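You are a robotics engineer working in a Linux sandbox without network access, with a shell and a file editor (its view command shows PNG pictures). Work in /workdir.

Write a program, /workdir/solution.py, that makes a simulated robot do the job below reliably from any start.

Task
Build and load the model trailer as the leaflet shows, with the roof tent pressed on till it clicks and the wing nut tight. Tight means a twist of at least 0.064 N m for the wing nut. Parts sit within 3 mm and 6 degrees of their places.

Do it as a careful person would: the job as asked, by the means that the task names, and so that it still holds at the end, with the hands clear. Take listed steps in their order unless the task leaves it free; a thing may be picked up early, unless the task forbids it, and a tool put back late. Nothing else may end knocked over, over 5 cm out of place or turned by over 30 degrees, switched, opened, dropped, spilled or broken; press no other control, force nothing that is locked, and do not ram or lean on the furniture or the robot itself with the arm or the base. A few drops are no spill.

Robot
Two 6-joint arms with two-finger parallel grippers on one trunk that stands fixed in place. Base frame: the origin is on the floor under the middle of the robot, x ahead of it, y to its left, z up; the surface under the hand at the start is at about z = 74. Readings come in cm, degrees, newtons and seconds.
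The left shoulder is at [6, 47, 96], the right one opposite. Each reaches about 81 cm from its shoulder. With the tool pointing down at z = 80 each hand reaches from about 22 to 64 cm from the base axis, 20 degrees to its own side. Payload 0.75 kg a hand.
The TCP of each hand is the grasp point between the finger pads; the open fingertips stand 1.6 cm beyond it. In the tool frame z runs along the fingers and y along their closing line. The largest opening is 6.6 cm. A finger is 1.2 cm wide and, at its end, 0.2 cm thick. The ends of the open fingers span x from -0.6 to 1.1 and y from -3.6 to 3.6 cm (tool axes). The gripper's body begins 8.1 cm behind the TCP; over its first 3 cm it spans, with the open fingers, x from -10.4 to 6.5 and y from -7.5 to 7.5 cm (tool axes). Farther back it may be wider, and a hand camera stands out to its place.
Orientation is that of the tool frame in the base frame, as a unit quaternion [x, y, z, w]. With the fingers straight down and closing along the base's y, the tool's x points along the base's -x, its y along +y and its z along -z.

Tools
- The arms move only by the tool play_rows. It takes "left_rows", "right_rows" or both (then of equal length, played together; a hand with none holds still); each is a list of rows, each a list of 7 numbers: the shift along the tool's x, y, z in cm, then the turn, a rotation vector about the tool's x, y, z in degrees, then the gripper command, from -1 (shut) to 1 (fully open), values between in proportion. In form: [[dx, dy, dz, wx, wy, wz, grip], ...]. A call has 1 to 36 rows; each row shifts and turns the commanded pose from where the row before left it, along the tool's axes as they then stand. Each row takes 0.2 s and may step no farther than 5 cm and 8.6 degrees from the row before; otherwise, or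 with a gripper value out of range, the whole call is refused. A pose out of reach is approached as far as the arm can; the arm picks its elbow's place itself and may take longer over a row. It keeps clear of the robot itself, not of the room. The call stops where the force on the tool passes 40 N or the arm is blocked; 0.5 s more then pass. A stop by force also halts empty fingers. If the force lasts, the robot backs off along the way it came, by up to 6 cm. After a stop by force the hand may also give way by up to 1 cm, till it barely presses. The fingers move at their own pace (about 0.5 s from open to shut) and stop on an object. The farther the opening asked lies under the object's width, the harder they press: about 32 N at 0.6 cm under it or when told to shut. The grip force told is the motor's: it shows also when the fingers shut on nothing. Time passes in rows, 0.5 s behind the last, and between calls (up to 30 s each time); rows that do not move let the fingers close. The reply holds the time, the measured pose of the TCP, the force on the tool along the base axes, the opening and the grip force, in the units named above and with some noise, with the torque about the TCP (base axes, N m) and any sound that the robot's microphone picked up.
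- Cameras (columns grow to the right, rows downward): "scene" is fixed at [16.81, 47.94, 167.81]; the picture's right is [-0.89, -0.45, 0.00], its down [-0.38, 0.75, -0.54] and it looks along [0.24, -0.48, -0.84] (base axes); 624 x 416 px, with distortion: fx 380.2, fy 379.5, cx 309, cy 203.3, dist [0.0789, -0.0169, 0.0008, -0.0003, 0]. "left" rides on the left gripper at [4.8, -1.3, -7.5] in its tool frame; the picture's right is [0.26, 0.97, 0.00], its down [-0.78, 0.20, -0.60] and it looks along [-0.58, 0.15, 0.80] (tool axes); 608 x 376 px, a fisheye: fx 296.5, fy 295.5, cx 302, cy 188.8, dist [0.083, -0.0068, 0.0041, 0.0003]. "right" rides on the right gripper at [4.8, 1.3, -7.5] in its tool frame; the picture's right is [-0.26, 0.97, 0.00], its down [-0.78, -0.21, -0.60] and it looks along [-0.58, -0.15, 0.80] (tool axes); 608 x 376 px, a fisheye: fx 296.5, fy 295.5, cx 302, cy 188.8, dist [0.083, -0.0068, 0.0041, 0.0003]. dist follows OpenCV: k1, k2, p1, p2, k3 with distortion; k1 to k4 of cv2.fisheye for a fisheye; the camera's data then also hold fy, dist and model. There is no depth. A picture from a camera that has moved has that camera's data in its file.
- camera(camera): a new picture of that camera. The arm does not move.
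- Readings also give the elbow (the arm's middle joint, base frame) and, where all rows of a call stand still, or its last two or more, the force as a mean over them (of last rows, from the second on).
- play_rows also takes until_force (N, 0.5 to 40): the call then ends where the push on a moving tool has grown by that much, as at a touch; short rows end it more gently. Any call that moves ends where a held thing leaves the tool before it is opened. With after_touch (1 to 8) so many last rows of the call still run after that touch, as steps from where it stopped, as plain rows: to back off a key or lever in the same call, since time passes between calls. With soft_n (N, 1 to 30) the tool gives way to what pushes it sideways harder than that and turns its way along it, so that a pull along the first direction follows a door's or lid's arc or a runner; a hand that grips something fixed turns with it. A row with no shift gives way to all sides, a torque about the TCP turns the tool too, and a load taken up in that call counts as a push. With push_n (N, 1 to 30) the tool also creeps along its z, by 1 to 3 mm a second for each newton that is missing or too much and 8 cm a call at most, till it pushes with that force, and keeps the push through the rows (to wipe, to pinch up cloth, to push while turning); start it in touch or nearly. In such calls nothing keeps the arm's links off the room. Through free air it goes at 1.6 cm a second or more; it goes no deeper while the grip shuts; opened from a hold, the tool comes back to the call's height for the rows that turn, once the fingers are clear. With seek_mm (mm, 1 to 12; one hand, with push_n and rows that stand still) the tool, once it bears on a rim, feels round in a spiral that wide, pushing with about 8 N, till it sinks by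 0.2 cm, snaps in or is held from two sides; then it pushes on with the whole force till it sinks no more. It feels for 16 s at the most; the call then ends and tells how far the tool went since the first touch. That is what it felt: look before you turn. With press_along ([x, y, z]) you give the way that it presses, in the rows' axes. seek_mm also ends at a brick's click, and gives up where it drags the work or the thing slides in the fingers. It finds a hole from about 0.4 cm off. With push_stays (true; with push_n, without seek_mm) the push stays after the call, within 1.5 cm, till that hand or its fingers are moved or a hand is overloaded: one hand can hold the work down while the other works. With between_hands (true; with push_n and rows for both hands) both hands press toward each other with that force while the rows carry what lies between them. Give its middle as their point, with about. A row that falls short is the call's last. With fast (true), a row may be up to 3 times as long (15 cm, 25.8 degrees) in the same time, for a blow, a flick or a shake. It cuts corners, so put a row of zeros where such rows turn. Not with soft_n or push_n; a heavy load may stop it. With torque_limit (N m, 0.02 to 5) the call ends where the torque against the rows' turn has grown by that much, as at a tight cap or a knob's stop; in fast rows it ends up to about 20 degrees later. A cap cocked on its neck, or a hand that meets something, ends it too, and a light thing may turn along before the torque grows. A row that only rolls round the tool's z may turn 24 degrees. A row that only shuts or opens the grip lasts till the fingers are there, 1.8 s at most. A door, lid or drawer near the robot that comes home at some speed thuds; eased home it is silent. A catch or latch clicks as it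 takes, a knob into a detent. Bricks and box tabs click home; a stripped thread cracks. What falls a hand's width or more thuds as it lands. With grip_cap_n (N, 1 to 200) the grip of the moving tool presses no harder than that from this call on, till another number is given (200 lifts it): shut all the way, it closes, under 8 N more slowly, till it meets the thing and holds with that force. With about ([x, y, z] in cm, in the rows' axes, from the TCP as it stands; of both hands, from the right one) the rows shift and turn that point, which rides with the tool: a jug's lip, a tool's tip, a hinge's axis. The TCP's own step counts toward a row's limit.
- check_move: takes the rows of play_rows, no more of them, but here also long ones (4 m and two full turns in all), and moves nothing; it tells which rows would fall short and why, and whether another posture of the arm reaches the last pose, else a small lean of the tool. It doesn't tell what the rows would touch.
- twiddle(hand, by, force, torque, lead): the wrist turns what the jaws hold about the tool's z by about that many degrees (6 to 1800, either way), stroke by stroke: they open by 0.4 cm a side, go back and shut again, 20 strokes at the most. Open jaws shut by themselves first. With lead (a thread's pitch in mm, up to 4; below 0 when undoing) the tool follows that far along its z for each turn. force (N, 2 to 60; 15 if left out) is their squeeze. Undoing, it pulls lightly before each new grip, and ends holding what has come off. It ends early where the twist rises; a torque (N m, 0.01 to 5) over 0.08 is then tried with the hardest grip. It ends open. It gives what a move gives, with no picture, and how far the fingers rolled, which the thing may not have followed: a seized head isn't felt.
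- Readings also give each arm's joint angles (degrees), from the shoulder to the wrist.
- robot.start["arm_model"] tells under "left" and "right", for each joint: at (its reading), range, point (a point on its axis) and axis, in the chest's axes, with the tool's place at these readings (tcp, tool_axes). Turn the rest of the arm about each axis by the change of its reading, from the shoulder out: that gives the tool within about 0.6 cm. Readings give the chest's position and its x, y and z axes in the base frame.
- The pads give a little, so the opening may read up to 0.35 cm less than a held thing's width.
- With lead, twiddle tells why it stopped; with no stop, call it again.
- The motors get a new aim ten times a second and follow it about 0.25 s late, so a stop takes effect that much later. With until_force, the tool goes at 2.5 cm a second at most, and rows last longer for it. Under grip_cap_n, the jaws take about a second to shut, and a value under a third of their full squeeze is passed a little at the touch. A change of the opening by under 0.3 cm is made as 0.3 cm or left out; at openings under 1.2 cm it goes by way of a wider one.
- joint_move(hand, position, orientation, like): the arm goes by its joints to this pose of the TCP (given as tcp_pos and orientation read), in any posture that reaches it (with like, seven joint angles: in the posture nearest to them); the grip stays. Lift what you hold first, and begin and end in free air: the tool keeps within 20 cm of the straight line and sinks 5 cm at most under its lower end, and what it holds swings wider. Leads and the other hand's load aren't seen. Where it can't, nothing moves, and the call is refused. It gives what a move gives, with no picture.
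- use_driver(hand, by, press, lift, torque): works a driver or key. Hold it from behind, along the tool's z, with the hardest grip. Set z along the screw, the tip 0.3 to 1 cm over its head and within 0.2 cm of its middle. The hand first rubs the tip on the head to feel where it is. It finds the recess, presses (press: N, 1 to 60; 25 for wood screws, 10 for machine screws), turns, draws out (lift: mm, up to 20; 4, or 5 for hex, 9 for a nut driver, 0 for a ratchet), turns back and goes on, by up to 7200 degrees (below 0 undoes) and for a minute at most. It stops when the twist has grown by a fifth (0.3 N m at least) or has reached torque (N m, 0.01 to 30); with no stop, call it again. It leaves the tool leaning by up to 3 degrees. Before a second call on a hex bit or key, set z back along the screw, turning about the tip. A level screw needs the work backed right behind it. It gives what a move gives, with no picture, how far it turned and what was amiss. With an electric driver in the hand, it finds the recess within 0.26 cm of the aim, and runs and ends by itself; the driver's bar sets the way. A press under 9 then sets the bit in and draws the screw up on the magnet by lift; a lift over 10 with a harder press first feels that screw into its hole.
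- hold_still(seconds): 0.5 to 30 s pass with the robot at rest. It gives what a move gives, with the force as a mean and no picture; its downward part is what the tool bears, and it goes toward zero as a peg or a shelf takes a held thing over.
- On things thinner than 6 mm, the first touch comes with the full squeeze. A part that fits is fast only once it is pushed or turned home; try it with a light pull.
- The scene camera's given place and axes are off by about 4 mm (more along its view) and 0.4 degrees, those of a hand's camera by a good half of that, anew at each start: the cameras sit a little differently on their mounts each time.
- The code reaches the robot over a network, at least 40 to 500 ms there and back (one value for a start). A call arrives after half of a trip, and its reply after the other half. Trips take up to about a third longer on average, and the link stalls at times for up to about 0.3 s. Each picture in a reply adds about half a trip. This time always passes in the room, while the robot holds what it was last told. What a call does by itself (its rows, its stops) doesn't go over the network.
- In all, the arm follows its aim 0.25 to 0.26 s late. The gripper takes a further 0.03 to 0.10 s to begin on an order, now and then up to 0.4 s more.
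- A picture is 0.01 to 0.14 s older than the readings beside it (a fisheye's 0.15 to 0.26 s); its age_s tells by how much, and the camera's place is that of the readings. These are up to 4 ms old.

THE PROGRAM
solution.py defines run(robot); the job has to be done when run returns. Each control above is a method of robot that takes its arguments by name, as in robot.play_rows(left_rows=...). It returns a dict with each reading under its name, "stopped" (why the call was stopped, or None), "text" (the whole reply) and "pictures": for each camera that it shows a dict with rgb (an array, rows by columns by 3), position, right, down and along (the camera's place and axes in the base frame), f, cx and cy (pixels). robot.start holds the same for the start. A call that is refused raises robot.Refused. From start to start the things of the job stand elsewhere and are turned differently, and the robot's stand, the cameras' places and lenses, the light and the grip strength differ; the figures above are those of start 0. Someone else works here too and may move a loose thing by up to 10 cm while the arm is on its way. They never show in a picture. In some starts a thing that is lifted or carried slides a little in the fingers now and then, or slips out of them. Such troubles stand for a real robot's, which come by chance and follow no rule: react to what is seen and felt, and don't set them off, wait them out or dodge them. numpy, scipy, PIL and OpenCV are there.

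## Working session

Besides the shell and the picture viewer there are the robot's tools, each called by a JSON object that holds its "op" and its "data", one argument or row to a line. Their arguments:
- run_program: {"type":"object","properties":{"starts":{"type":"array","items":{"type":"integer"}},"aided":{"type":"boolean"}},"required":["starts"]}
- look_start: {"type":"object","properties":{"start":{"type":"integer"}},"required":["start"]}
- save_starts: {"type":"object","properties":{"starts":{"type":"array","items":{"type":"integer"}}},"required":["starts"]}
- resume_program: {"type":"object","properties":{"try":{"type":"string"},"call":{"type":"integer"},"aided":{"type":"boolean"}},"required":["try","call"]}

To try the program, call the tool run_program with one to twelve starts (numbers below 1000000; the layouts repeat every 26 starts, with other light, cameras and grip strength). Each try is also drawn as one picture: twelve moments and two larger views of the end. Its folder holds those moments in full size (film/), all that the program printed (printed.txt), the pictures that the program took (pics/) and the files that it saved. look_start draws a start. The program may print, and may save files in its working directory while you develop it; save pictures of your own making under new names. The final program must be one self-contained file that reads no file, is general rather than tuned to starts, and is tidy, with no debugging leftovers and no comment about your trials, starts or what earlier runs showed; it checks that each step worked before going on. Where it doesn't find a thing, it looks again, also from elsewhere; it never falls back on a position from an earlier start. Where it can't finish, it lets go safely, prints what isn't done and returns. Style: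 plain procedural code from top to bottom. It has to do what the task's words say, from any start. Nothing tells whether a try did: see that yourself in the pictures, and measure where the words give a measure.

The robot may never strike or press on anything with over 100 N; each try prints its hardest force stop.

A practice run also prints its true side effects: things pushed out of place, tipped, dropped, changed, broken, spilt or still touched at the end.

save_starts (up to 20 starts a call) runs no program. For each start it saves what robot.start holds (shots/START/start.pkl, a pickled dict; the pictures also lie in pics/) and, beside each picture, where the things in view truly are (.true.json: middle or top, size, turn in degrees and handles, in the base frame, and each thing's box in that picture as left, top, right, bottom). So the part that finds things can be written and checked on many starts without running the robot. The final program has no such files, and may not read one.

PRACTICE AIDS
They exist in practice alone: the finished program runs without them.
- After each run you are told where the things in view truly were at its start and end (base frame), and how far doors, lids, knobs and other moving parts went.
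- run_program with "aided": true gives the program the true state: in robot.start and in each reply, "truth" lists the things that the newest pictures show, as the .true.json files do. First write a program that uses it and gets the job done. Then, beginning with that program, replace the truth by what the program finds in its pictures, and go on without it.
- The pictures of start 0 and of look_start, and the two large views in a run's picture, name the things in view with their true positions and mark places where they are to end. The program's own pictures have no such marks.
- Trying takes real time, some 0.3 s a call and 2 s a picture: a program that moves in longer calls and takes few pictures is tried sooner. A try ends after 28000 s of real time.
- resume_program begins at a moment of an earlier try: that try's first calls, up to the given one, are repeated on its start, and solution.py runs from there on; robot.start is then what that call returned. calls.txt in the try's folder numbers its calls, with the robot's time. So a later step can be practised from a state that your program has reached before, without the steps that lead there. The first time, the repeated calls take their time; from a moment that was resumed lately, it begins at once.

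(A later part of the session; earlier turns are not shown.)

```bash
cd /workdir; ls; wc -l src/*; cat build.py; cat src/10_geometry.py src/20_shapes.py src/25_models.py
```

```text
build.py
dev
lay.py
pics
runs
shots
solution.py
src
start0
v
  121 src/10_geometry.py
   94 src/20_shapes.py
  168 src/25_models.py
  177 src/30_vision.py
  152 src/40_arms.py
  115 src/45_space.py
  123 src/50_sight.py
  320 src/55_find.py
  131 src/60_plan.py
  303 src/70_hands.py
  111 src/80_steps.py
   58 src/90_job.py
 1873 total
"""build.py [final] [extra files...]: joins src/ into solution.py"""
import glob, re, sys
final = 'final' in sys.argv
text = ''.join(open(f).read().rstrip() + '\n\n\n' for f in sorted(glob.glob('/workdir/src/*.py')))
if final:
    text = ''.join(l for l in text.splitlines(True) if not re.match(r'\s*(trace|checkpoint|shown)\(', l)).rstrip() + '\n'
else:
    text += ''.join(open(f).read() + '\n\n' for f in sys.argv[1:]) + open('/workdir/dev/tail.py').read()
compile(text, 'solution.py', 'exec')
open('/workdir/solution.py', 'w').write(text)
print(len(text.splitlines()), 'lines')
import cv2
import numpy as np
from scipy.optimize import least_squares
from scipy.spatial import ConvexHull
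from scipy.spatial.transform import Rotation

# ---------------------------------------------------------------------------------------------
# Frames and cameras. Lengths are in cm, angles in degrees, frames are 4 x 4 matrices.
# ---------------------------------------------------------------------------------------------


def frame(position=(0, 0, 0), rotation=None):
    m = np.eye(4)
    m[:3, 3] = position
    if rotation is not None:
        m[:3, :3] = rotation
    return m


def turn(axis, angle):
    """The frame turned about the x (0), y (1) or z (2) axis."""
    c, s = np.cos(np.radians(angle)), np.sin(np.radians(angle))
    i, j = (axis + 1) % 3, (axis + 2) % 3
    m = np.eye(4)
    m[i, i], m[i, j], m[j, i], m[j, j] = c, -s, s, c
    return m


def flat(x, y, z, yaw=0.0):
    return frame((x, y, z)) @ turn(2, yaw)


def raised(m, height):
    return frame((0, 0, height)) @ m


def inverse(m):
    return frame(-m[:3, :3].T @ m[:3, 3], m[:3, :3].T)


def carry(m, points):
    return np.asarray(points, float) @ m[:3, :3].T + m[:3, 3]


def from_twist(d):
    return frame(d[:3], Rotation.from_rotvec(np.radians(d[3:])).as_matrix())


def to_twist(m):
    return np.r_[m[:3, 3], np.degrees(Rotation.from_matrix(m[:3, :3]).as_rotvec())]


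def gap(a, b):
    """Distance and angle between two frames."""
    d = to_twist(inverse(a) @ b)
    return np.linalg.norm(d[:3]), np.linalg.norm(d[3:])


def blend(a, b, share):
    return a @ from_twist(share * to_twist(inverse(a) @ b))


def yaw_of(m):
    return np.degrees(np.arctan2(m[1, 0] - m[0, 1], m[0, 0] + m[1, 1]))


def tilt_of(m):
    return np.degrees(np.arccos(np.clip(m[2, 2], -1, 1)))


def unit(v):
    v = np.asarray(v, float)
    return v / (np.linalg.norm(v, axis=-1, keepdims=True) + 1e-12)


def skew(v):
    return np.cross(np.eye(3), v)


def adjoint(m):
    """Turns a small twist given in the frame m into the same motion in m's parent frame."""
    r = m[:3, :3]
    return np.block([[r, np.radians(skew(m[:3, 3]) @ r)], [np.zeros((3, 3)), r]])


def spread(*sigmas):
    return np.diag(np.square(np.array(sigmas, float)))


def to_pixels(lens, p):
    """Pixels of points given in the camera's frame."""
    k = lens["dist"]
    if lens["model"] == "fisheye":
        r = np.hypot(p[..., 0], p[..., 1]) + 1e-9
        t = np.arctan2(r, p[..., 2])
        s = t * (1 + t**2 * (k[0] + t**2 * (k[1] + t**2 * (k[2] + t**2 * k[3])))) / r
        x, y = p[..., 0] * s, p[..., 1] * s
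    else:
        depth = np.maximum(p[..., 2], 1e-3)
        a, b = np.clip(p[..., 0] / depth, -1.3, 1.3), np.clip(p[..., 1] / depth, -1.3, 1.3)
        r2 = a * a + b * b
        s = 1 + r2 * (k[0] + r2 * (k[1] + r2 * k[4]))
        x = a * s + 2 * k[2] * a * b + k[3] * (r2 + 2 * a * a)
        y = b * s + 2 * k[3] * a * b + k[2] * (r2 + 2 * b * b)
    return np.stack([lens["f"] * x + lens["cx"], lens["fy"] * y + lens["cy"]], -1)


def to_rays(lens, pixels):
    """Unit directions, in the camera's frame, of pixels."""
    pixels = np.asarray(pixels, float)
    x, y = (pixels[..., 0] - lens["cx"]) / lens["f"], (pixels[..., 1] - lens["cy"]) / lens["fy"]
    fisheye = lens["model"] == "fisheye"
    k = lens["dist"][:4] if fisheye else (*lens["dist"][:2], lens["dist"][4], 0)
    d = np.hypot(x, y) + 1e-9
    t = d
    for _ in range(12):
        t = d / (1 + t**2 * (k[0] + t**2 * (k[1] + t**2 * (k[2] + t**2 * k[3]))))
    t = t if fisheye else np.arctan(t)
    return np.stack([x / d * np.sin(t), y / d * np.sin(t), np.cos(t)], -1)


# ---------------------------------------------------------------------------------------------
# Shapes: each is a set of convex solids and painted outlines, with points along its edges.
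# ---------------------------------------------------------------------------------------------


def block(x0, x1, y0, y1, z0, z1, r=0.0):
    """Corners of a box whose edges are rounded by r."""
    low, high = np.minimum([x0, y0, z0], [x1, y1, z1]) + r, np.maximum([x0, y0, z0], [x1, y1, z1]) - r
    signs = np.array([(i, j, k) for i in (-1, 1) for j in (-1, 1) for k in (-1, 1)])
    bulge = unit([(1, 0, 0), (0, 1, 0), (0, 0, 1), (1, 1, 0), (1, 0, 1), (0, 1, 1)]) if r else np.zeros((1, 3))
    return np.concatenate([np.where(s > 0, high, low) + r * s * bulge for s in signs])


def slab(half_x, half_y, z0, z1, r=0.0):
    return block(-half_x, half_x, -half_y, half_y, z0, z1, r)


def ring(x, y, z, radius, n=16):
    a = np.arange(n) * 2 * np.pi / n
    return np.c_[x + radius * np.cos(a), y + radius * np.sin(a), np.full(n, z)]


def lathe(x, y, profile, n=16):
    """A solid of revolution from (radius, height) pairs."""
    return np.concatenate([ring(x, y, z, radius, n) for radius, z in profile])


def peg(x, y, z, length, radius=0.25):
    return lathe(x, y, [(radius, z), (radius, z + 0.65 * length), (0.3 * radius, z + length)], 10)


def strut(a, b, width, z0, z1):
    side = unit([a[1] - b[1], b[0] - a[0]]) * width / 2
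    return np.array([(*(np.array(p) + s * side), z) for p in (a, b) for s in (-1, 1) for z in (z0, z1)])


def circle_mark(x, y, z, radius, n=12):
    points = ring(x, y, z, radius / np.cos(np.pi / n) ** 0.67, n)
    return np.vstack([points, points[:1]]), (0, 0, 1)


def strap_marks(x, width, half_y, z0, z1):
    """Both borders of a strap that runs up one side of a body, over its top and down again."""
    marks = []
    for at in (x - width / 2, x + width / 2):
        marks.append((np.array([(at, -half_y, z1), (at, half_y, z1)]), (0, 0, 1)))
        marks += [(np.array([(at, s * half_y, z0), (at, s * half_y, z1)]), (0, s, 0)) for s in (-1, 1)]
    return marks


def make_shape(solids, marks=(), screens=(), spacing=0.3):
    """Screens are solids that hide what lies behind them but whose own edges aren't followed."""
    planes, edges, base = [], [], 0
    for index, points in enumerate([*solids, *screens]):
        hull = ConvexHull(points)
        planes.append(np.unique(hull.equations.round(5), axis=0))
        if index >= len(solids):
            continue
        for i, (corners, others) in enumerate(zip(hull.simplices, hull.neighbors)):
            for k, j in enumerate(others):
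                n1, n2 = hull.equations[i, :3], hull.equations[j, :3]
                if j > i and n1 @ n2 < 0.9998:
                    edges.append((*(base + np.delete(corners, k)), *n1, *n2, n1 @ n2 < 0.62))
        base += len(points)
    for points, normal in marks:
        edges += [(base + i, base + i + 1, *normal, *normal, True) for i in range(len(points) - 1)]
        base += len(points)
    corners = np.concatenate([*solids, *(points for points, _ in marks)])
    edges = np.array(edges, float)
    ends = edges[:, :2].astype(int)
    lengths = np.linalg.norm(corners[ends[:, 1]] - corners[ends[:, 0]], axis=1)
    counts = np.maximum(1, np.round(lengths / spacing)).astype(int)
    which = np.repeat(np.arange(len(edges)), counts)
    share = np.concatenate([(np.arange(n) + 0.5) / n for n in counts])[:, None]
    a, b = corners[ends[which, 0]], corners[ends[which, 1]]
    bodies = [*solids, *screens]
    middles = np.array([(points.min(0) + points.max(0)) / 2 for points in bodies])
    radii = np.array([np.linalg.norm(points - middle, axis=1).max() for points, middle in zip(bodies, middles)])
    return {"points": a + share * (b - a), "steps": (b - a) / counts[which, None], "sharp": edges[which, 8] > 0,
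            "normals": edges[which, 2:8].reshape(-1, 2, 3), "planes": planes, "solids": bodies,
            "middles": middles, "radii": radii}


def joined(members):
    """One shape out of several, each given with its pose."""
    whole = {"planes": [planes @ inverse(pose) for shape, pose in members for planes in shape["planes"]],
             "solids": [carry(pose, solid) for shape, pose in members for solid in shape["solids"]]}
    for key in ("points", "middles"):
        whole[key] = np.concatenate([carry(pose, shape[key]) for shape, pose in members])
    for key in ("steps", "normals"):
        whole[key] = np.concatenate([shape[key] @ pose[:3, :3].T for shape, pose in members])
    for key in ("sharp", "radii"):
        whole[key] = np.concatenate([shape[key] for shape, _ in members])
    return whole
# ---------------------------------------------------------------------------------------------
# The kit and the gripper. A part's origin is the middle of the face that it stands on.
# Each model gives its solids, its painted outlines and its screens.
# ---------------------------------------------------------------------------------------------
SIDES = (-1, 1)
TABLE_HEIGHT, BOARD_THICK, BOARD_HALF, DECK_HEIGHT = 74.0, 0.85, (16.5, 41.0), 6.24


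def pocket(x, y, z, half_x, half_y, high):
    """Four low ribs, chamfered on the inside, round the place of a part."""
    play, outer = 0.11, 0.4
    section = ((play, 0), (outer, 0), (outer, high), (0.23, high), (play, high - 0.2))
    ribs = [[(t * 0.7 * half_x, s * (half_y + d), h) for d, h in section for t in SIDES] for s in SIDES]
    ribs += [[(s * (half_x + d), t * 0.7 * half_y, h) for d, h in section for t in SIDES] for s in SIDES]
    return [np.array(rib) + (x, y, z) for rib in ribs]


def trailer_model():
    """The origin is the middle of the deck's top; y points to the hitch."""
    high, tray, bracket, tray_x, hitch_x, bracket_y = 0.5, -0.6, -1.8, 4.4, 0.68, 0.68
    solids = [slab(6.2, 10.0, -1.2, 0), block(-tray_x, tray_x, 10, 16.6, -1.2, tray),
              block(-hitch_x, hitch_x, 20.1, 22.25, -1.6, -0.3, 0.14)]
    solids += pocket(0, 5.6, 0, 2.8, 2.1, high) + pocket(0, 0, 0, 2.7, 2.0, high)
    solids += pocket(0, -5.6, 0, 2.9, 1.7, high)
    cup_y, cup_z = 15.0, 0.05
    marks = [circle_mark(0, cup_y, cup_z, 1.17), circle_mark(0, cup_y, cup_z, 1.45)]
    screens = [lathe(0, 18.6, [(0.35, -6.2), (0.35, 0.9)], 6), lathe(0, 21.7, [(0.4, -0.5), (0.4, 0.7)], 6)]
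    for s in SIDES:
        solids += pocket(s * 2.7, 12.7, tray, 0.8, 1.7, 0.48)
        solids.append(strut((s * 3.4, 16.6), (s * 0.65, 20.2), 0.7, -1.4, -1.0))
        for y in (3.3, -5.3):
            solids += [block(s * 6, s * 9.4, y - bracket_y, y + bracket_y, -2.3, bracket), peg(s * 8.0, y, bracket, 1.06, 0.22)]
        marks += [circle_mark(s * x, t * y, 0, 0.33) for t in SIDES for x, y in ((5.6, 9.4), (3.0, 9.4), (5.6, 5.5))]
        screens.append(lathe(0, 0, [(2.85, -1.1), (2.85, 1.1)], 12)[:, ::-1] + (s * 7.9, -1, -3.4))
    return solids, marks, screens


def board_model():
    """The board with its holders, and the leaflet behind it. The origin is the middle of the board's top."""
    solids, wide = [slab(*BOARD_HALF, -BOARD_THICK, 0)], 0.8
    for x, y, half in ((-12.5, -10.05, 6.37), (-12.5, 10.97, 6.37), (-13.0, -27.55, 3.88), (-8.0, -27.55, 3.88),
                       (-3.0, -25.53, 6.49), (1.8, -25.53, 6.49)):
        solids.append(block(x - wide, x + wide, y - half, y + half, 0, 1.25))
    solids += [block(6.0, 15.0, y - 0.5, y + 0.5, 0, 1.0) for y in (-34.55, -23.53)]
    leaflet = [block(21.5 + 0.3 * z, 42, -31, 17, z, z + 4) for z in range(-1, 30, 4)]
    return solids, [], leaflet


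def tank_model():
    half_y, top, cap = 2.1, 3.45, 0.68
    solids = [slab(2.8, half_y, 0, top, 0.44), lathe(0, 0, [(cap, top), (cap, 3.87)])]
    return solids, [mark for s in SIDES for mark in strap_marks(s * 1.6, 0.35, half_y + 0.03, 0.3, top + 0.02)], []


def cooler_model():
    grip, latch = 0.85, 0.3
    solids = [slab(2.7, 2.0, 0, 2.85, 0.25), slab(2.75, 2.05, 2.78, 3.42, 0.16)]
    solids += [block(s * 2.6, s * 2.76, -grip, grip, 2.0, 2.3) for s in SIDES]
    solids += [block(-latch, latch, s * 1.9, s * 2.1, 2.4, 3.1) for s in SIDES]
    return solids, [], []


def chest_model():
    solids = [slab(2.9, 1.7, 0, 2.78, 0.22), slab(1.2, 0.2, 2.75, 3.05)]
    solids += [block(t * 1.31, t * 1.89, s * 1.6, s * 1.76, 1.5, 2.4) for s in SIDES for t in SIDES]
    return solids, [], []


def can_model():
    return [slab(1.68, 0.79, 0, 3.9, 0.22), slab(1.07, 0.18, 4.15, 4.47)], [], []


def bottle_model():
    radius, collar, top = 1.08, 0.7, 4.38
    body = lathe(0, 0, [(0.92, 0), (radius, 0.15), (radius, 2.95), (0.97, 3.3), (0.6, 3.65)], 24)
    return [body, lathe(0, 0, [(collar, 3.65), (collar, top)])], [circle_mark(0, 0, top, 0.48)], []


def mudguard_model():
    half_y, thick, foot, crown, top = 1.3, 0.23, 3.8, 2.5, 2.17
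    solids, marks = [slab(crown, half_y, top - thick, top)], []
    for s in SIDES:
        solids.append(block(s * foot, s * 5.12, -half_y, half_y, 0, thick))
        slope = ((foot, thick), (foot, 0), (foot - thick, 0), (crown, top), (crown - thick, top - thick))
        solids.append(np.array([(s * x, t * half_y, z) for x, z in slope for t in SIDES]))
        marks.append(circle_mark(s * 4.3, 0, thick, 0.27))
    return solids, marks, []


def panel_model(half_x, peg_x):
    half_y, top = 0.28, 2.72
    solids = [slab(half_x, half_y, 0, top)] + [peg(s * peg_x, 0, 0, -1.1, 0.27) for s in SIDES]
    return solids, [mark for s in SIDES for mark in strap_marks(s * peg_x, 0.56, half_y + 0.01, 0, top + 0.02)], []


def side_model():
    return panel_model(8.77, 5.5)


def end_model():
    return panel_model(4.97, 3.0)


def hoop_model():
    leg, half, under, top = 5.6, 0.43, 6.5, 7.33
    solids = [slab(leg + half, half, under, top)]
    for s in SIDES:
        solids += [block(s * (leg - half), s * (leg + half), -half, half, 0, under),
                   peg(s * leg, 0, 0, -1.1, 0.27), peg(s * 3.4, 0, top, 1.0, 0.25)]
    return solids, [], []


def rack_model():
    """The stud stands at -y, the tent's pocket at +y."""
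    top, plate, inner, end, bar, stud = 0.3, 3.1, 4.85, 10.1, 8.7, 0.23
    solids = [slab(plate, bar, 0, top), lathe(0, -5.22, [(stud, top), (stud, 3.45)], 10)]
    solids += pocket(0, 3.7, top, 2.58, 4.42, 0.5)
    marks = []
    for s in SIDES:
        solids += [block(-inner, inner, s * bar, s * end, 0, top), block(s * inner, s * 5.3, -end, end, 0, 1.35)]
        solids += [block(s * plate, s * inner, t * 4.25, t * 4.8, 0, top) for t in SIDES]
        marks += [circle_mark(s * 3.4, t * 9.4, top, 0.31) for t in SIDES]
    return solids, marks, []


def tent_model():
    half_y, top, base = 2.59, 2.38, 0.55
    solids = [slab(4.35, 2.55, 0, base), slab(4.35, half_y, base, top, 0.48)]
    return solids, [mark for s in SIDES for mark in strap_marks(s * 2.4, 0.22, half_y + 0.02, 0.6, top + 0.02)], []


def wheel_model():
    radius, side, top, shoulder = 2.83, 2.55, 2.22, 0.32
    tyre = lathe(0, 0, [(side, 0), (radius, shoulder), (radius, top - shoulder), (side, top)], 32)
    marks = [circle_mark(0, 0, top, 1.46, 24), circle_mark(0, 0, top, 0.28)]
    return [tyre], marks + [(points * (1, 1, 0), (0, 0, -1)) for points, _ in marks], []


def nut_model():
    radius, top, tip, half, ear = 0.63, 1.0, 1.51, 0.17, 1.66
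    wing = ((0.6, 0.15), (tip, 0.7), (tip, ear), (1.02, ear), (0.6, top))
    solids = [lathe(0, 0, [(radius, 0), (radius, top)])]
    solids += [np.array([(s * x, t * half, z) for x, z in wing for t in SIDES]) for s in SIDES]
    return solids, [circle_mark(0, 0, top, 0.25)], []


def finger_model(side):
    """The lines of a finger that the hand's camera sees; in the tool's frame, the gripper shut."""
    def pad(x, z):
        return x, side * (0.17 - 0.099 * z), z

    face = np.array([pad(1.86, -3.3), pad(0.92, 1.66), pad(-0.09, 1.67), pad(-2.28, -4.39)])
    slot = np.array([pad(1.12, -4.43), pad(0.27, -0.12), pad(-1.57, -5.2)])
    screws = [np.array([pad(x, z) for x, z, _ in circle_mark(at, -6.17, 0, 0.1, 8)[0]]) for at in (1.26, 0.06)]
    back = np.array([(0.9, side * 0.26, 1.58), (1.51, side * 1.54, -1.44)])
    return [], [(line, (0, -side, 0)) for line in (face, slot, *screws)] + [(back, (1, 0, 0))], []


def finger_solids(side):
    def pad(x, z, depth=0.0):
        return x, side * (0.17 - 0.1 * z + depth), z

    wedge = [pad(0.92, 1.66), pad(-0.09, 1.66), pad(2.1, -4.4), pad(-2.55, -5.1),
             pad(0.9, 1.6, 0.2), pad(-0.09, 1.6, 0.2), pad(1.95, -3.4, 1.9), pad(-2.2, -4.6, 2.0)]
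    bulge = [(x, side * y, z) for x, z, _ in ring(1.75, -4.9, 0, 1.1, 10) for y in (0.6, 2.75)]
    return [np.array(wedge), np.array(bulge), block(-2.3, 2.0, side * 0.7, side * 2.8, -7.2, -4.6)]
```

```bash
cd /workdir; cat src/30_vision.py src/40_arms.py
```

```text
# ---------------------------------------------------------------------------------------------
# Fitting a shape to the edges in a picture.
# ---------------------------------------------------------------------------------------------


def make_view(picture, camera):
    """A picture with its gradients; camera is where it was taken from."""
    tone = np.sqrt((picture["rgb"].astype(np.float32) + 4) / 259)
    tone = cv2.GaussianBlur(tone, (0, 0), 0.6)
    gx, gy = cv2.Scharr(tone, -1, 1, 0) / 32, cv2.Scharr(tone, -1, 0, 1) / 32
    noise = float(np.percentile(np.sqrt((gx * gx + gy * gy).sum(2)), 30))
    return {"lens": picture, "camera": camera, "gx": gx, "gy": gy, "floor": max(0.005, 2.2 * noise), "hand": []}


def in_picture(view, pixels, border=3):
    rows, columns = view["gx"].shape[:2]
    return ((pixels > border) & (pixels < np.array([columns, rows]) - 1 - border)).all(-1)


def hidden(points, eye, blockers):
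    """Which points can't be seen from eye. Blockers are (shape, pose, margin)."""
    out, ranges = np.zeros(len(points), bool), np.linalg.norm(points - eye, axis=1)[:, None]
    rays = (points - eye) / ranges
    for shape, pose, margin in blockers:
        middles = carry(pose, shape["middles"]) - eye
        along, radii = rays @ middles.T, shape["radii"] + abs(margin)
        grazed = ((middles**2).sum(1) - along**2 < radii**2) & (along < ranges + radii) & (along > -radii)
        start = (eye - pose[:3, 3]) @ pose[:3, :3]
        for k in np.flatnonzero(grazed.any(0)):
            near, planes = np.flatnonzero(grazed[:, k] & ~out), shape["planes"][k]
            rate = planes[:, :3] @ ((points[near] - eye) @ pose[:3, :3]).T
            rate[np.abs(rate) < 1e-9] = 1e-9
            t = (margin - planes[:, 3] - planes[:, :3] @ start)[:, None] / rate
            out[near] = np.where(rate < 0, t, 0).max(0, initial=0) < np.where(rate > 0, t, 1).min(0, initial=1)
    return out


def visible_edges(view, shape, pose, others=(), border=3):
    """Indices of the shape's edge points that show in the view."""
    eye = carry(inverse(pose), view["camera"][:3, 3])
    facing = np.einsum("nij,nj->ni", shape["normals"], unit(eye - shape["points"]))
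    shown = np.where(shape["sharp"], facing.max(1) > 0.05, facing[:, 0] * facing[:, 1] < 0)
    local = carry(inverse(view["camera"]) @ pose, shape["points"])
    index = np.flatnonzero(shown & (local[:, 2] > 0.5) & in_picture(view, to_pixels(view["lens"], local), border))
    blockers = [(shape, pose, -0.02), *view["hand"], *others]
    return index[~hidden(carry(pose, shape["points"][index]), view["camera"][:3, 3], blockers)]


def project_edges(view, shape, pose, index):
    """Pixels, edge normals and weights of edge points, and how the pixels move with the pose."""
    seen = inverse(view["camera"]) @ pose
    points = shape["points"][index]
    local = carry(seen, points)
    pixels = to_pixels(view["lens"], local)
    slide = np.stack([to_pixels(view["lens"], local + 1e-3 * seen[:3, k]) - pixels for k in range(3)], -1) / 1e-3
    along = np.einsum("nij,nj->ni", slide, shape["steps"][index])
    weights = np.minimum(1, np.linalg.norm(along, axis=1) / 4)
    motion = np.concatenate([slide, np.radians(np.cross(points[:, None], slide))], 2)
    return pixels, unit(along[:, ::-1] * [-1, 1]), weights, motion


def edge_peaks(view, pixels, normals, reach):
    """Offsets along each normal at which the picture has a like-running edge, and their clearness."""
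    offsets = np.arange(-reach, reach + 0.1, 0.5)
    tangents = normals[:, ::-1] * [1, -1]
    gx = gy = 0
    for side in (-1.2, 0, 1.2):
        at = (pixels + side * tangents)[:, None] + offsets[:, None] * normals[:, None]
        at = at.astype(np.float32)
        gx = gx + cv2.remap(view["gx"], at, None, cv2.INTER_CUBIC) / 3
        gy = gy + cv2.remap(view["gy"], at, None, cv2.INTER_CUBIC) / 3
    nx, ny = normals[:, 0, None, None], normals[:, 1, None, None]
    across, along = np.linalg.norm(gx * nx + gy * ny, axis=2), np.linalg.norm(gx * ny - gy * nx, axis=2)
    before, here, after = across[:, :-2], across[:, 1:-1], across[:, 2:]
    clear = np.clip((here - 0.6 * view["floor"]) / (2 * view["floor"]), 0, 1)
    clear *= (here >= before) & (here > after) & (along[:, 1:-1] < 0.5 * here)
    shift = 0.25 * (before - after) / np.minimum(before - 2 * here + after, -1e-9)
    return offsets[1:-1] + np.clip(shift, -0.25, 0.25), clear


def pull_to_peaks(places, clear, at, width):
    """For each edge point, the nearby peak that it is drawn to and how surely it belongs there."""
    pull = clear * np.exp(-0.5 * ((places - at[:, None]) / width) ** 2)
    total = pull.sum(1)
    return (pull * places).sum(1) / (total + 1e-9), total / (total + 0.15)


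def best_guess(score, count, rounds):
    """Searches the unit normal space for the highest score(samples, round)."""
    random = np.random.default_rng(0)
    samples = random.normal(size=(count, 6)) * np.linspace(0, 1.3, count)[:, None] ** 0.5
    for step in range(rounds):
        order = np.argsort(-score(samples, step))
        elite = samples[order[:count // 25]]
        fresh = elite[np.arange(count - len(elite)) % len(elite)]
        fresh = fresh + random.multivariate_normal(np.zeros(6), 0.2 * np.cov(elite.T) + 1e-5 * np.eye(6), len(fresh))
        samples = np.vstack([elite, fresh])
    return samples[0]


def edge_maps(view):
    """For each of eight edge directions, every pixel's distance from such an edge."""
    if "maps" not in view:
        pick = (view["gx"] ** 2 + view["gy"] ** 2).argmax(2)[..., None]
        gx, gy = (np.take_along_axis(view[key], pick, 2)[..., 0] for key in ("gx", "gy"))
        scale = 100 / view["floor"]
        edges = cv2.Canny((gx * scale).astype(np.int16), (gy * scale).astype(np.int16), 70, 130, L2gradient=True) > 0
        angle = np.arctan2(gy, gx)
        view["maps"] = np.array([cv2.distanceTransform(
            (~(edges & (np.abs(np.cos(angle - k * np.pi / 8)) > 0.95))).astype(np.uint8), cv2.DIST_L2, 3)
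            for k in range(8)])
    return view["maps"]


def nearness(view, pixels, normals, motion, moves, width):
    """For each move of a shape, how near each of its edge points then comes to a like-running edge."""
    maps, moves, motion = edge_maps(view), moves.astype(np.float32), motion.astype(np.float32)
    x, y = ((moves @ motion[:, k].T + (pixels[:, k] + 0.5).astype(np.float32)).astype(np.int32) for k in (0, 1))
    channel = np.round(np.arctan2(normals[:, 1], normals[:, 0]) * 8 / np.pi).astype(np.int32) % 8
    distance = maps.take((y + channel * maps.shape[1]) * maps.shape[2] + x, mode="clip") / np.float32(width)
    return 1 / (1 + distance * distance)


def search_pose(view, shape, pose, doubt, others=()):
    """The pose within doubt (a covariance in the shape's frame) that best meets the picture's edges."""
    index = visible_edges(view, shape, pose, others)
    if len(index) < 10:
        return pose
    index = index[np.random.default_rng(0).permutation(len(index))[:260]]
    pixels, normals, weights, motion = project_edges(view, shape, pose, index)
    root = np.linalg.cholesky(doubt + 1e-10 * np.eye(6))
    motion = motion @ root
    widths = np.geomspace(np.clip(np.sqrt((motion**2).sum(2).mean()) / 3, 1.5, 5), 1.0, 7)

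    def score(samples, step):
        near = nearness(view, pixels, normals, motion, samples, widths[step])
        return near @ weights / weights.sum() - 0.004 * (samples**2).sum(1)

    return pose @ from_twist(root @ best_guess(score, 1250, len(widths)))


def refine_pose(view, shape, pose, guess, doubt, others=()):
    """Settles the pose on the nearest edges. Gives it with the share and number of edge points that
    found an edge, and the information (inverse covariance) that the picture holds about it."""
    prior = np.linalg.inv(doubt + 1e-10 * np.eye(6))
    fit = {"pose": pose, "match": 0.0, "count": 0.0, "info": np.zeros((6, 6)), "slope": np.zeros(6)}
    for widths in ((2.0, 1.6, 1.3, 1.0), (1.0, 0.8, 0.7, 0.7, 0.7)):
        index = visible_edges(view, shape, pose, others)
        if len(index) < 6:
            break
        pixels, normals, weights, motion = project_edges(view, shape, pose, index)
        rows = np.einsum("ni,nij->nj", normals, motion)
        places, clear = edge_peaks(view, pixels, normals, 6)
        strayed, move = to_twist(inverse(guess) @ pose), np.zeros(6)
        for width in widths:
            target, sure = pull_to_peaks(places, clear, rows @ move, width)
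            weighted = rows.T * (weights * sure / (1.6 * width) ** 2)
            move = np.linalg.solve(weighted @ rows + prior, weighted @ target - prior @ strayed)
        pose = pose @ from_twist(move)
        hit = ((np.abs(places - (rows @ move)[:, None]) < 1.0) * np.minimum(1, 3 * clear)).max(1)
        fit = {"pose": pose, "match": hit @ weights / weights.sum(), "count": hit @ weights,
               "info": weighted @ rows, "slope": weighted @ (target - rows @ move)}
    return fit


def fit_pose(view, shape, guess, doubt, others=()):
    """The best of a fit from the guess itself and one from a search around it."""
    fits = [refine_pose(view, shape, pose, guess, doubt, others)
            for pose in (guess, search_pose(view, shape, guess, doubt, others))]
    prior = np.linalg.inv(doubt + 1e-10 * np.eye(6))
    for fit in fits:
        strayed = to_twist(inverse(guess) @ fit["pose"])
        fit["strayed"] = float(np.sqrt(strayed @ prior @ strayed))
        fit["doubt"] = np.linalg.inv(fit["info"] + prior)
    return max(fits, key=lambda fit: fit["match"] - 0.003 * fit["strayed"] ** 2)


# ---------------------------------------------------------------------------------------------
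# The arms. Joint angles are true ones unless they are called "read": true = read + offsets.
# ---------------------------------------------------------------------------------------------
HANDS = ("left", "right")
SHOULDERS = {"left": np.array([6, 47, 96]), "right": np.array([6, -47, 96])}
UPPER_ARM, FOREARM, HAND_LENGTH, ELBOW_BEND = 30.585, 30.0, 19.97, 11.23
JOINT_LIMITS = np.array([(-110, -60, ELBOW_BEND + 14, -110, 12, -168), (110, 67, 160, 110, 120, 168)])
FRICTION_LAG = np.array([0.09, 0.7, 0.27, 0.1, 0.17, 0.1])
LEAST_STEP = np.array([0.04, 0.12, 0.1, 0.1, 0.1, 0.15])
WIDE_OPEN = 6.6


def arm_pose(hand, q):
    """The tool's frame at these joint angles."""
    elbow = frame(SHOULDERS[hand]) @ turn(2, q[0]) @ turn(1, q[1] + ELBOW_BEND) @ frame((0, 0, UPPER_ARM))
    wrist = elbow @ turn(1, q[2] - ELBOW_BEND) @ frame((0, 0, FOREARM))
    return wrist @ turn(2, q[3]) @ turn(1, q[4]) @ turn(2, q[5]) @ frame((0, 0, HAND_LENGTH))


def arm_joints(hand, poses):
    """Joint angles for one tool frame or many. Out of reach, the elbow comes out straight."""
    wrist = poses[..., :3, 3] - HAND_LENGTH * poses[..., :3, 2] - SHOULDERS[hand]
    waist = np.arctan2(wrist[..., 1], wrist[..., 0])
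    bend = np.arccos(np.clip(((wrist**2).sum(-1) - UPPER_ARM**2 - FOREARM**2) / (2 * UPPER_ARM * FOREARM), -1, 1))
    upper = np.arctan2(np.hypot(wrist[..., 0], wrist[..., 1]), wrist[..., 2])
    upper -= np.arctan2(FOREARM * np.sin(bend), UPPER_ARM + FOREARM * np.cos(bend))
    c, s, down, out = np.cos(waist), np.sin(waist), np.cos(upper + bend), np.sin(upper + bend)
    forearm = np.stack([c * down, s * down, -out, -s, c, 0 * c, c * out, s * out, down], -1)
    m = forearm.reshape(*np.shape(c), 3, 3) @ poses[..., :3, :3]
    joints = [waist, upper, bend, np.arctan2(m[..., 1, 2], m[..., 0, 2]),
              np.arccos(np.clip(m[..., 2, 2], -1, 1)), np.arctan2(m[..., 2, 1], -m[..., 2, 0])]
    return np.degrees(np.stack(joints, -1)) + (0, -ELBOW_BEND, ELBOW_BEND, 0, 0, 0)


def strain(hand, poses):
    """How hard tool frames are for an arm: 0 well inside its ranges, infinite beyond them."""
    joints = arm_joints(hand, poses)
    room = np.minimum(joints - JOINT_LIMITS[0], JOINT_LIMITS[1] - joints) / (10, 10, 30, 40, 20, 20)
    return np.where(room.min(-1) > 0.1, (np.clip(1 - room, 0, 1) ** 2).sum(-1), np.inf)


def read_joints(reply, hand):
    """The joint readings, sharpened by the finer reading of the TCP."""
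    mirror = -1 if hand == "left" else 1
    joints = np.delete(reply[hand + "_joint angles"], 2) * (mirror, 1, 1, mirror, 1, mirror)
    here = arm_pose(hand, joints)[:3, 3]
    rates = np.array([arm_pose(hand, joints + step)[:3, 3] - here for step in 0.01 * np.eye(6)]) / 0.01
    return joints + rates @ np.linalg.solve(rates.T @ rates + 0.02 * np.eye(3), reply[hand + "_tcp_pos"] - here)


def new_arm(reply, hand):
    """sense is the way that each joint last ran; bias is where it rests from its target, friction aside."""
    read = read_joints(reply, hand)
    return {"read": read, "aim": arm_pose(hand, read), "offsets": np.zeros(6), "sense": np.ones(6),
            "bias": np.array([0, 0.4, 0, 0, 0, 0]), "opening": WIDE_OPEN, "width": reply[hand + "_gripper_width"],
            "load": None, "parked": False}


def tool_pose(job, hand):
    arm = job["arms"][hand]
    return arm_pose(hand, arm["read"] + arm["offsets"])


def note_reply(job, reply):
    job["reply"] = reply
    for hand, arm in job["arms"].items():
        arm["read"], arm["width"] = read_joints(reply, hand), reply[hand + "_gripper_width"]
        if reply["stopped"]:
            arm["aim"] = arm_pose(hand, arm["read"])
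    return not reply["stopped"]


def play(job, hand, aims, **options):
    """Plays rows through these commanded frames. False if a call was stopped."""
    arm, rows, last = job["arms"][hand], [], job["arms"][hand]["aim"]
    grip = float(np.clip(2 * arm["opening"] / WIDE_OPEN - 1, -1, 1))
    for aim in aims:
        distance, angle = gap(last, aim)
        for left in range(int(max(distance / 4.9, angle / 8.5)) + 1, 0, -1):
            step = to_twist(inverse(last) @ aim) / left
            last = last @ from_twist(step)
            rows.append(([*map(float, step), grip], last))
    for first in range(0, len(rows), 36):
        batch = rows[first:first + 36]
        arm["aim"] = batch[-1][1]
        reply = job["robot"].play_rows(**{hand + "_rows": [row for row, _ in batch]}, **options)
        if not note_reply(job, reply):
            return False
        if "out of reach" in reply["text"]:
            arm["aim"] = arm_pose(hand, arm["read"])
            return False
    return True


def follow(job, hand, path, free=True, **options):
    """Moves through a list of joint angles. Each target leads its joint by as much as friction holds
    that joint back; a move through free air also measures the joints' bias anew."""
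    arm = job["arms"][hand]
    at, target, moved, targets = arm["read"], arm_joints(hand, arm["aim"]), np.zeros(6, bool), []
    for joints in path:
        step = joints - arm["offsets"] - at
        going = (np.abs(step) > LEAST_STEP) | (moved & (step * arm["sense"] > 0))
        turned = going & (step * arm["sense"] < 0)
        arm["sense"] = np.where(turned, -arm["sense"], arm["sense"])
        lead = arm["sense"] * FRICTION_LAG - arm["bias"]
        if turned.any() and not targets:
            targets.append(np.where(turned, at + lead, target))
        at, moved = np.where(going, at + step, at), moved | going
        target = np.where(going, at + lead, target)
        targets.append(target)
    done = play(job, hand, [arm_pose(hand, joints) for joints in targets + targets[-1:]], **options)
    if done and free:
        arm["bias"] = arm["bias"] + moved * 0.65 * np.clip(arm["read"] - at, -1.5, 1.5)
    return done


def line_path(hand, start, goal, step=2.0):
    """Joint angles along the straight way between two tool frames."""
    distance, angle = gap(start, goal)
    count = int(max(distance / step, angle / (2 * step))) + 1
    return list(arm_joints(hand, np.array([blend(start, goal, (k + 1) / count) for k in range(count)])))


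def swing_path(hand, start, goal):
    """Joint angles that change evenly between two sets of them, gently at both ends."""
    marks = [arm_pose(hand, start + (goal - start) * share) for share in np.linspace(0, 1, 7)]
    distance, angle = 6 * np.max([gap(a, b) for a, b in zip(marks, marks[1:])], axis=0)
    count = int(max(distance / 4.2, angle / 8)) + 1
    shares = np.r_[0.35, 1:count, count - 0.35, count] / count if count > 1 else (0.5, 1)
    return [start + (goal - start) * share for share in shares]


def glide(job, hand, pose, step=2.0, **options):
    return follow(job, hand, line_path(hand, tool_pose(job, hand), pose, step), **options)


def settle(job, hand, pose, tolerance=0.08, tries=3):
    """Brings the tool to rest at a pose in free air."""
    for _ in range(tries):
        distance, angle = gap(tool_pose(job, hand), pose)
        if distance < tolerance and angle < 7 * tolerance:
            break
        if not glide(job, hand, pose, 1.0):
            return False
    return True


def set_opening(job, hand, opening, **options):
    job["arms"][hand]["opening"] = opening
    return play(job, hand, [job["arms"][hand]["aim"]] * 2, **options)
```

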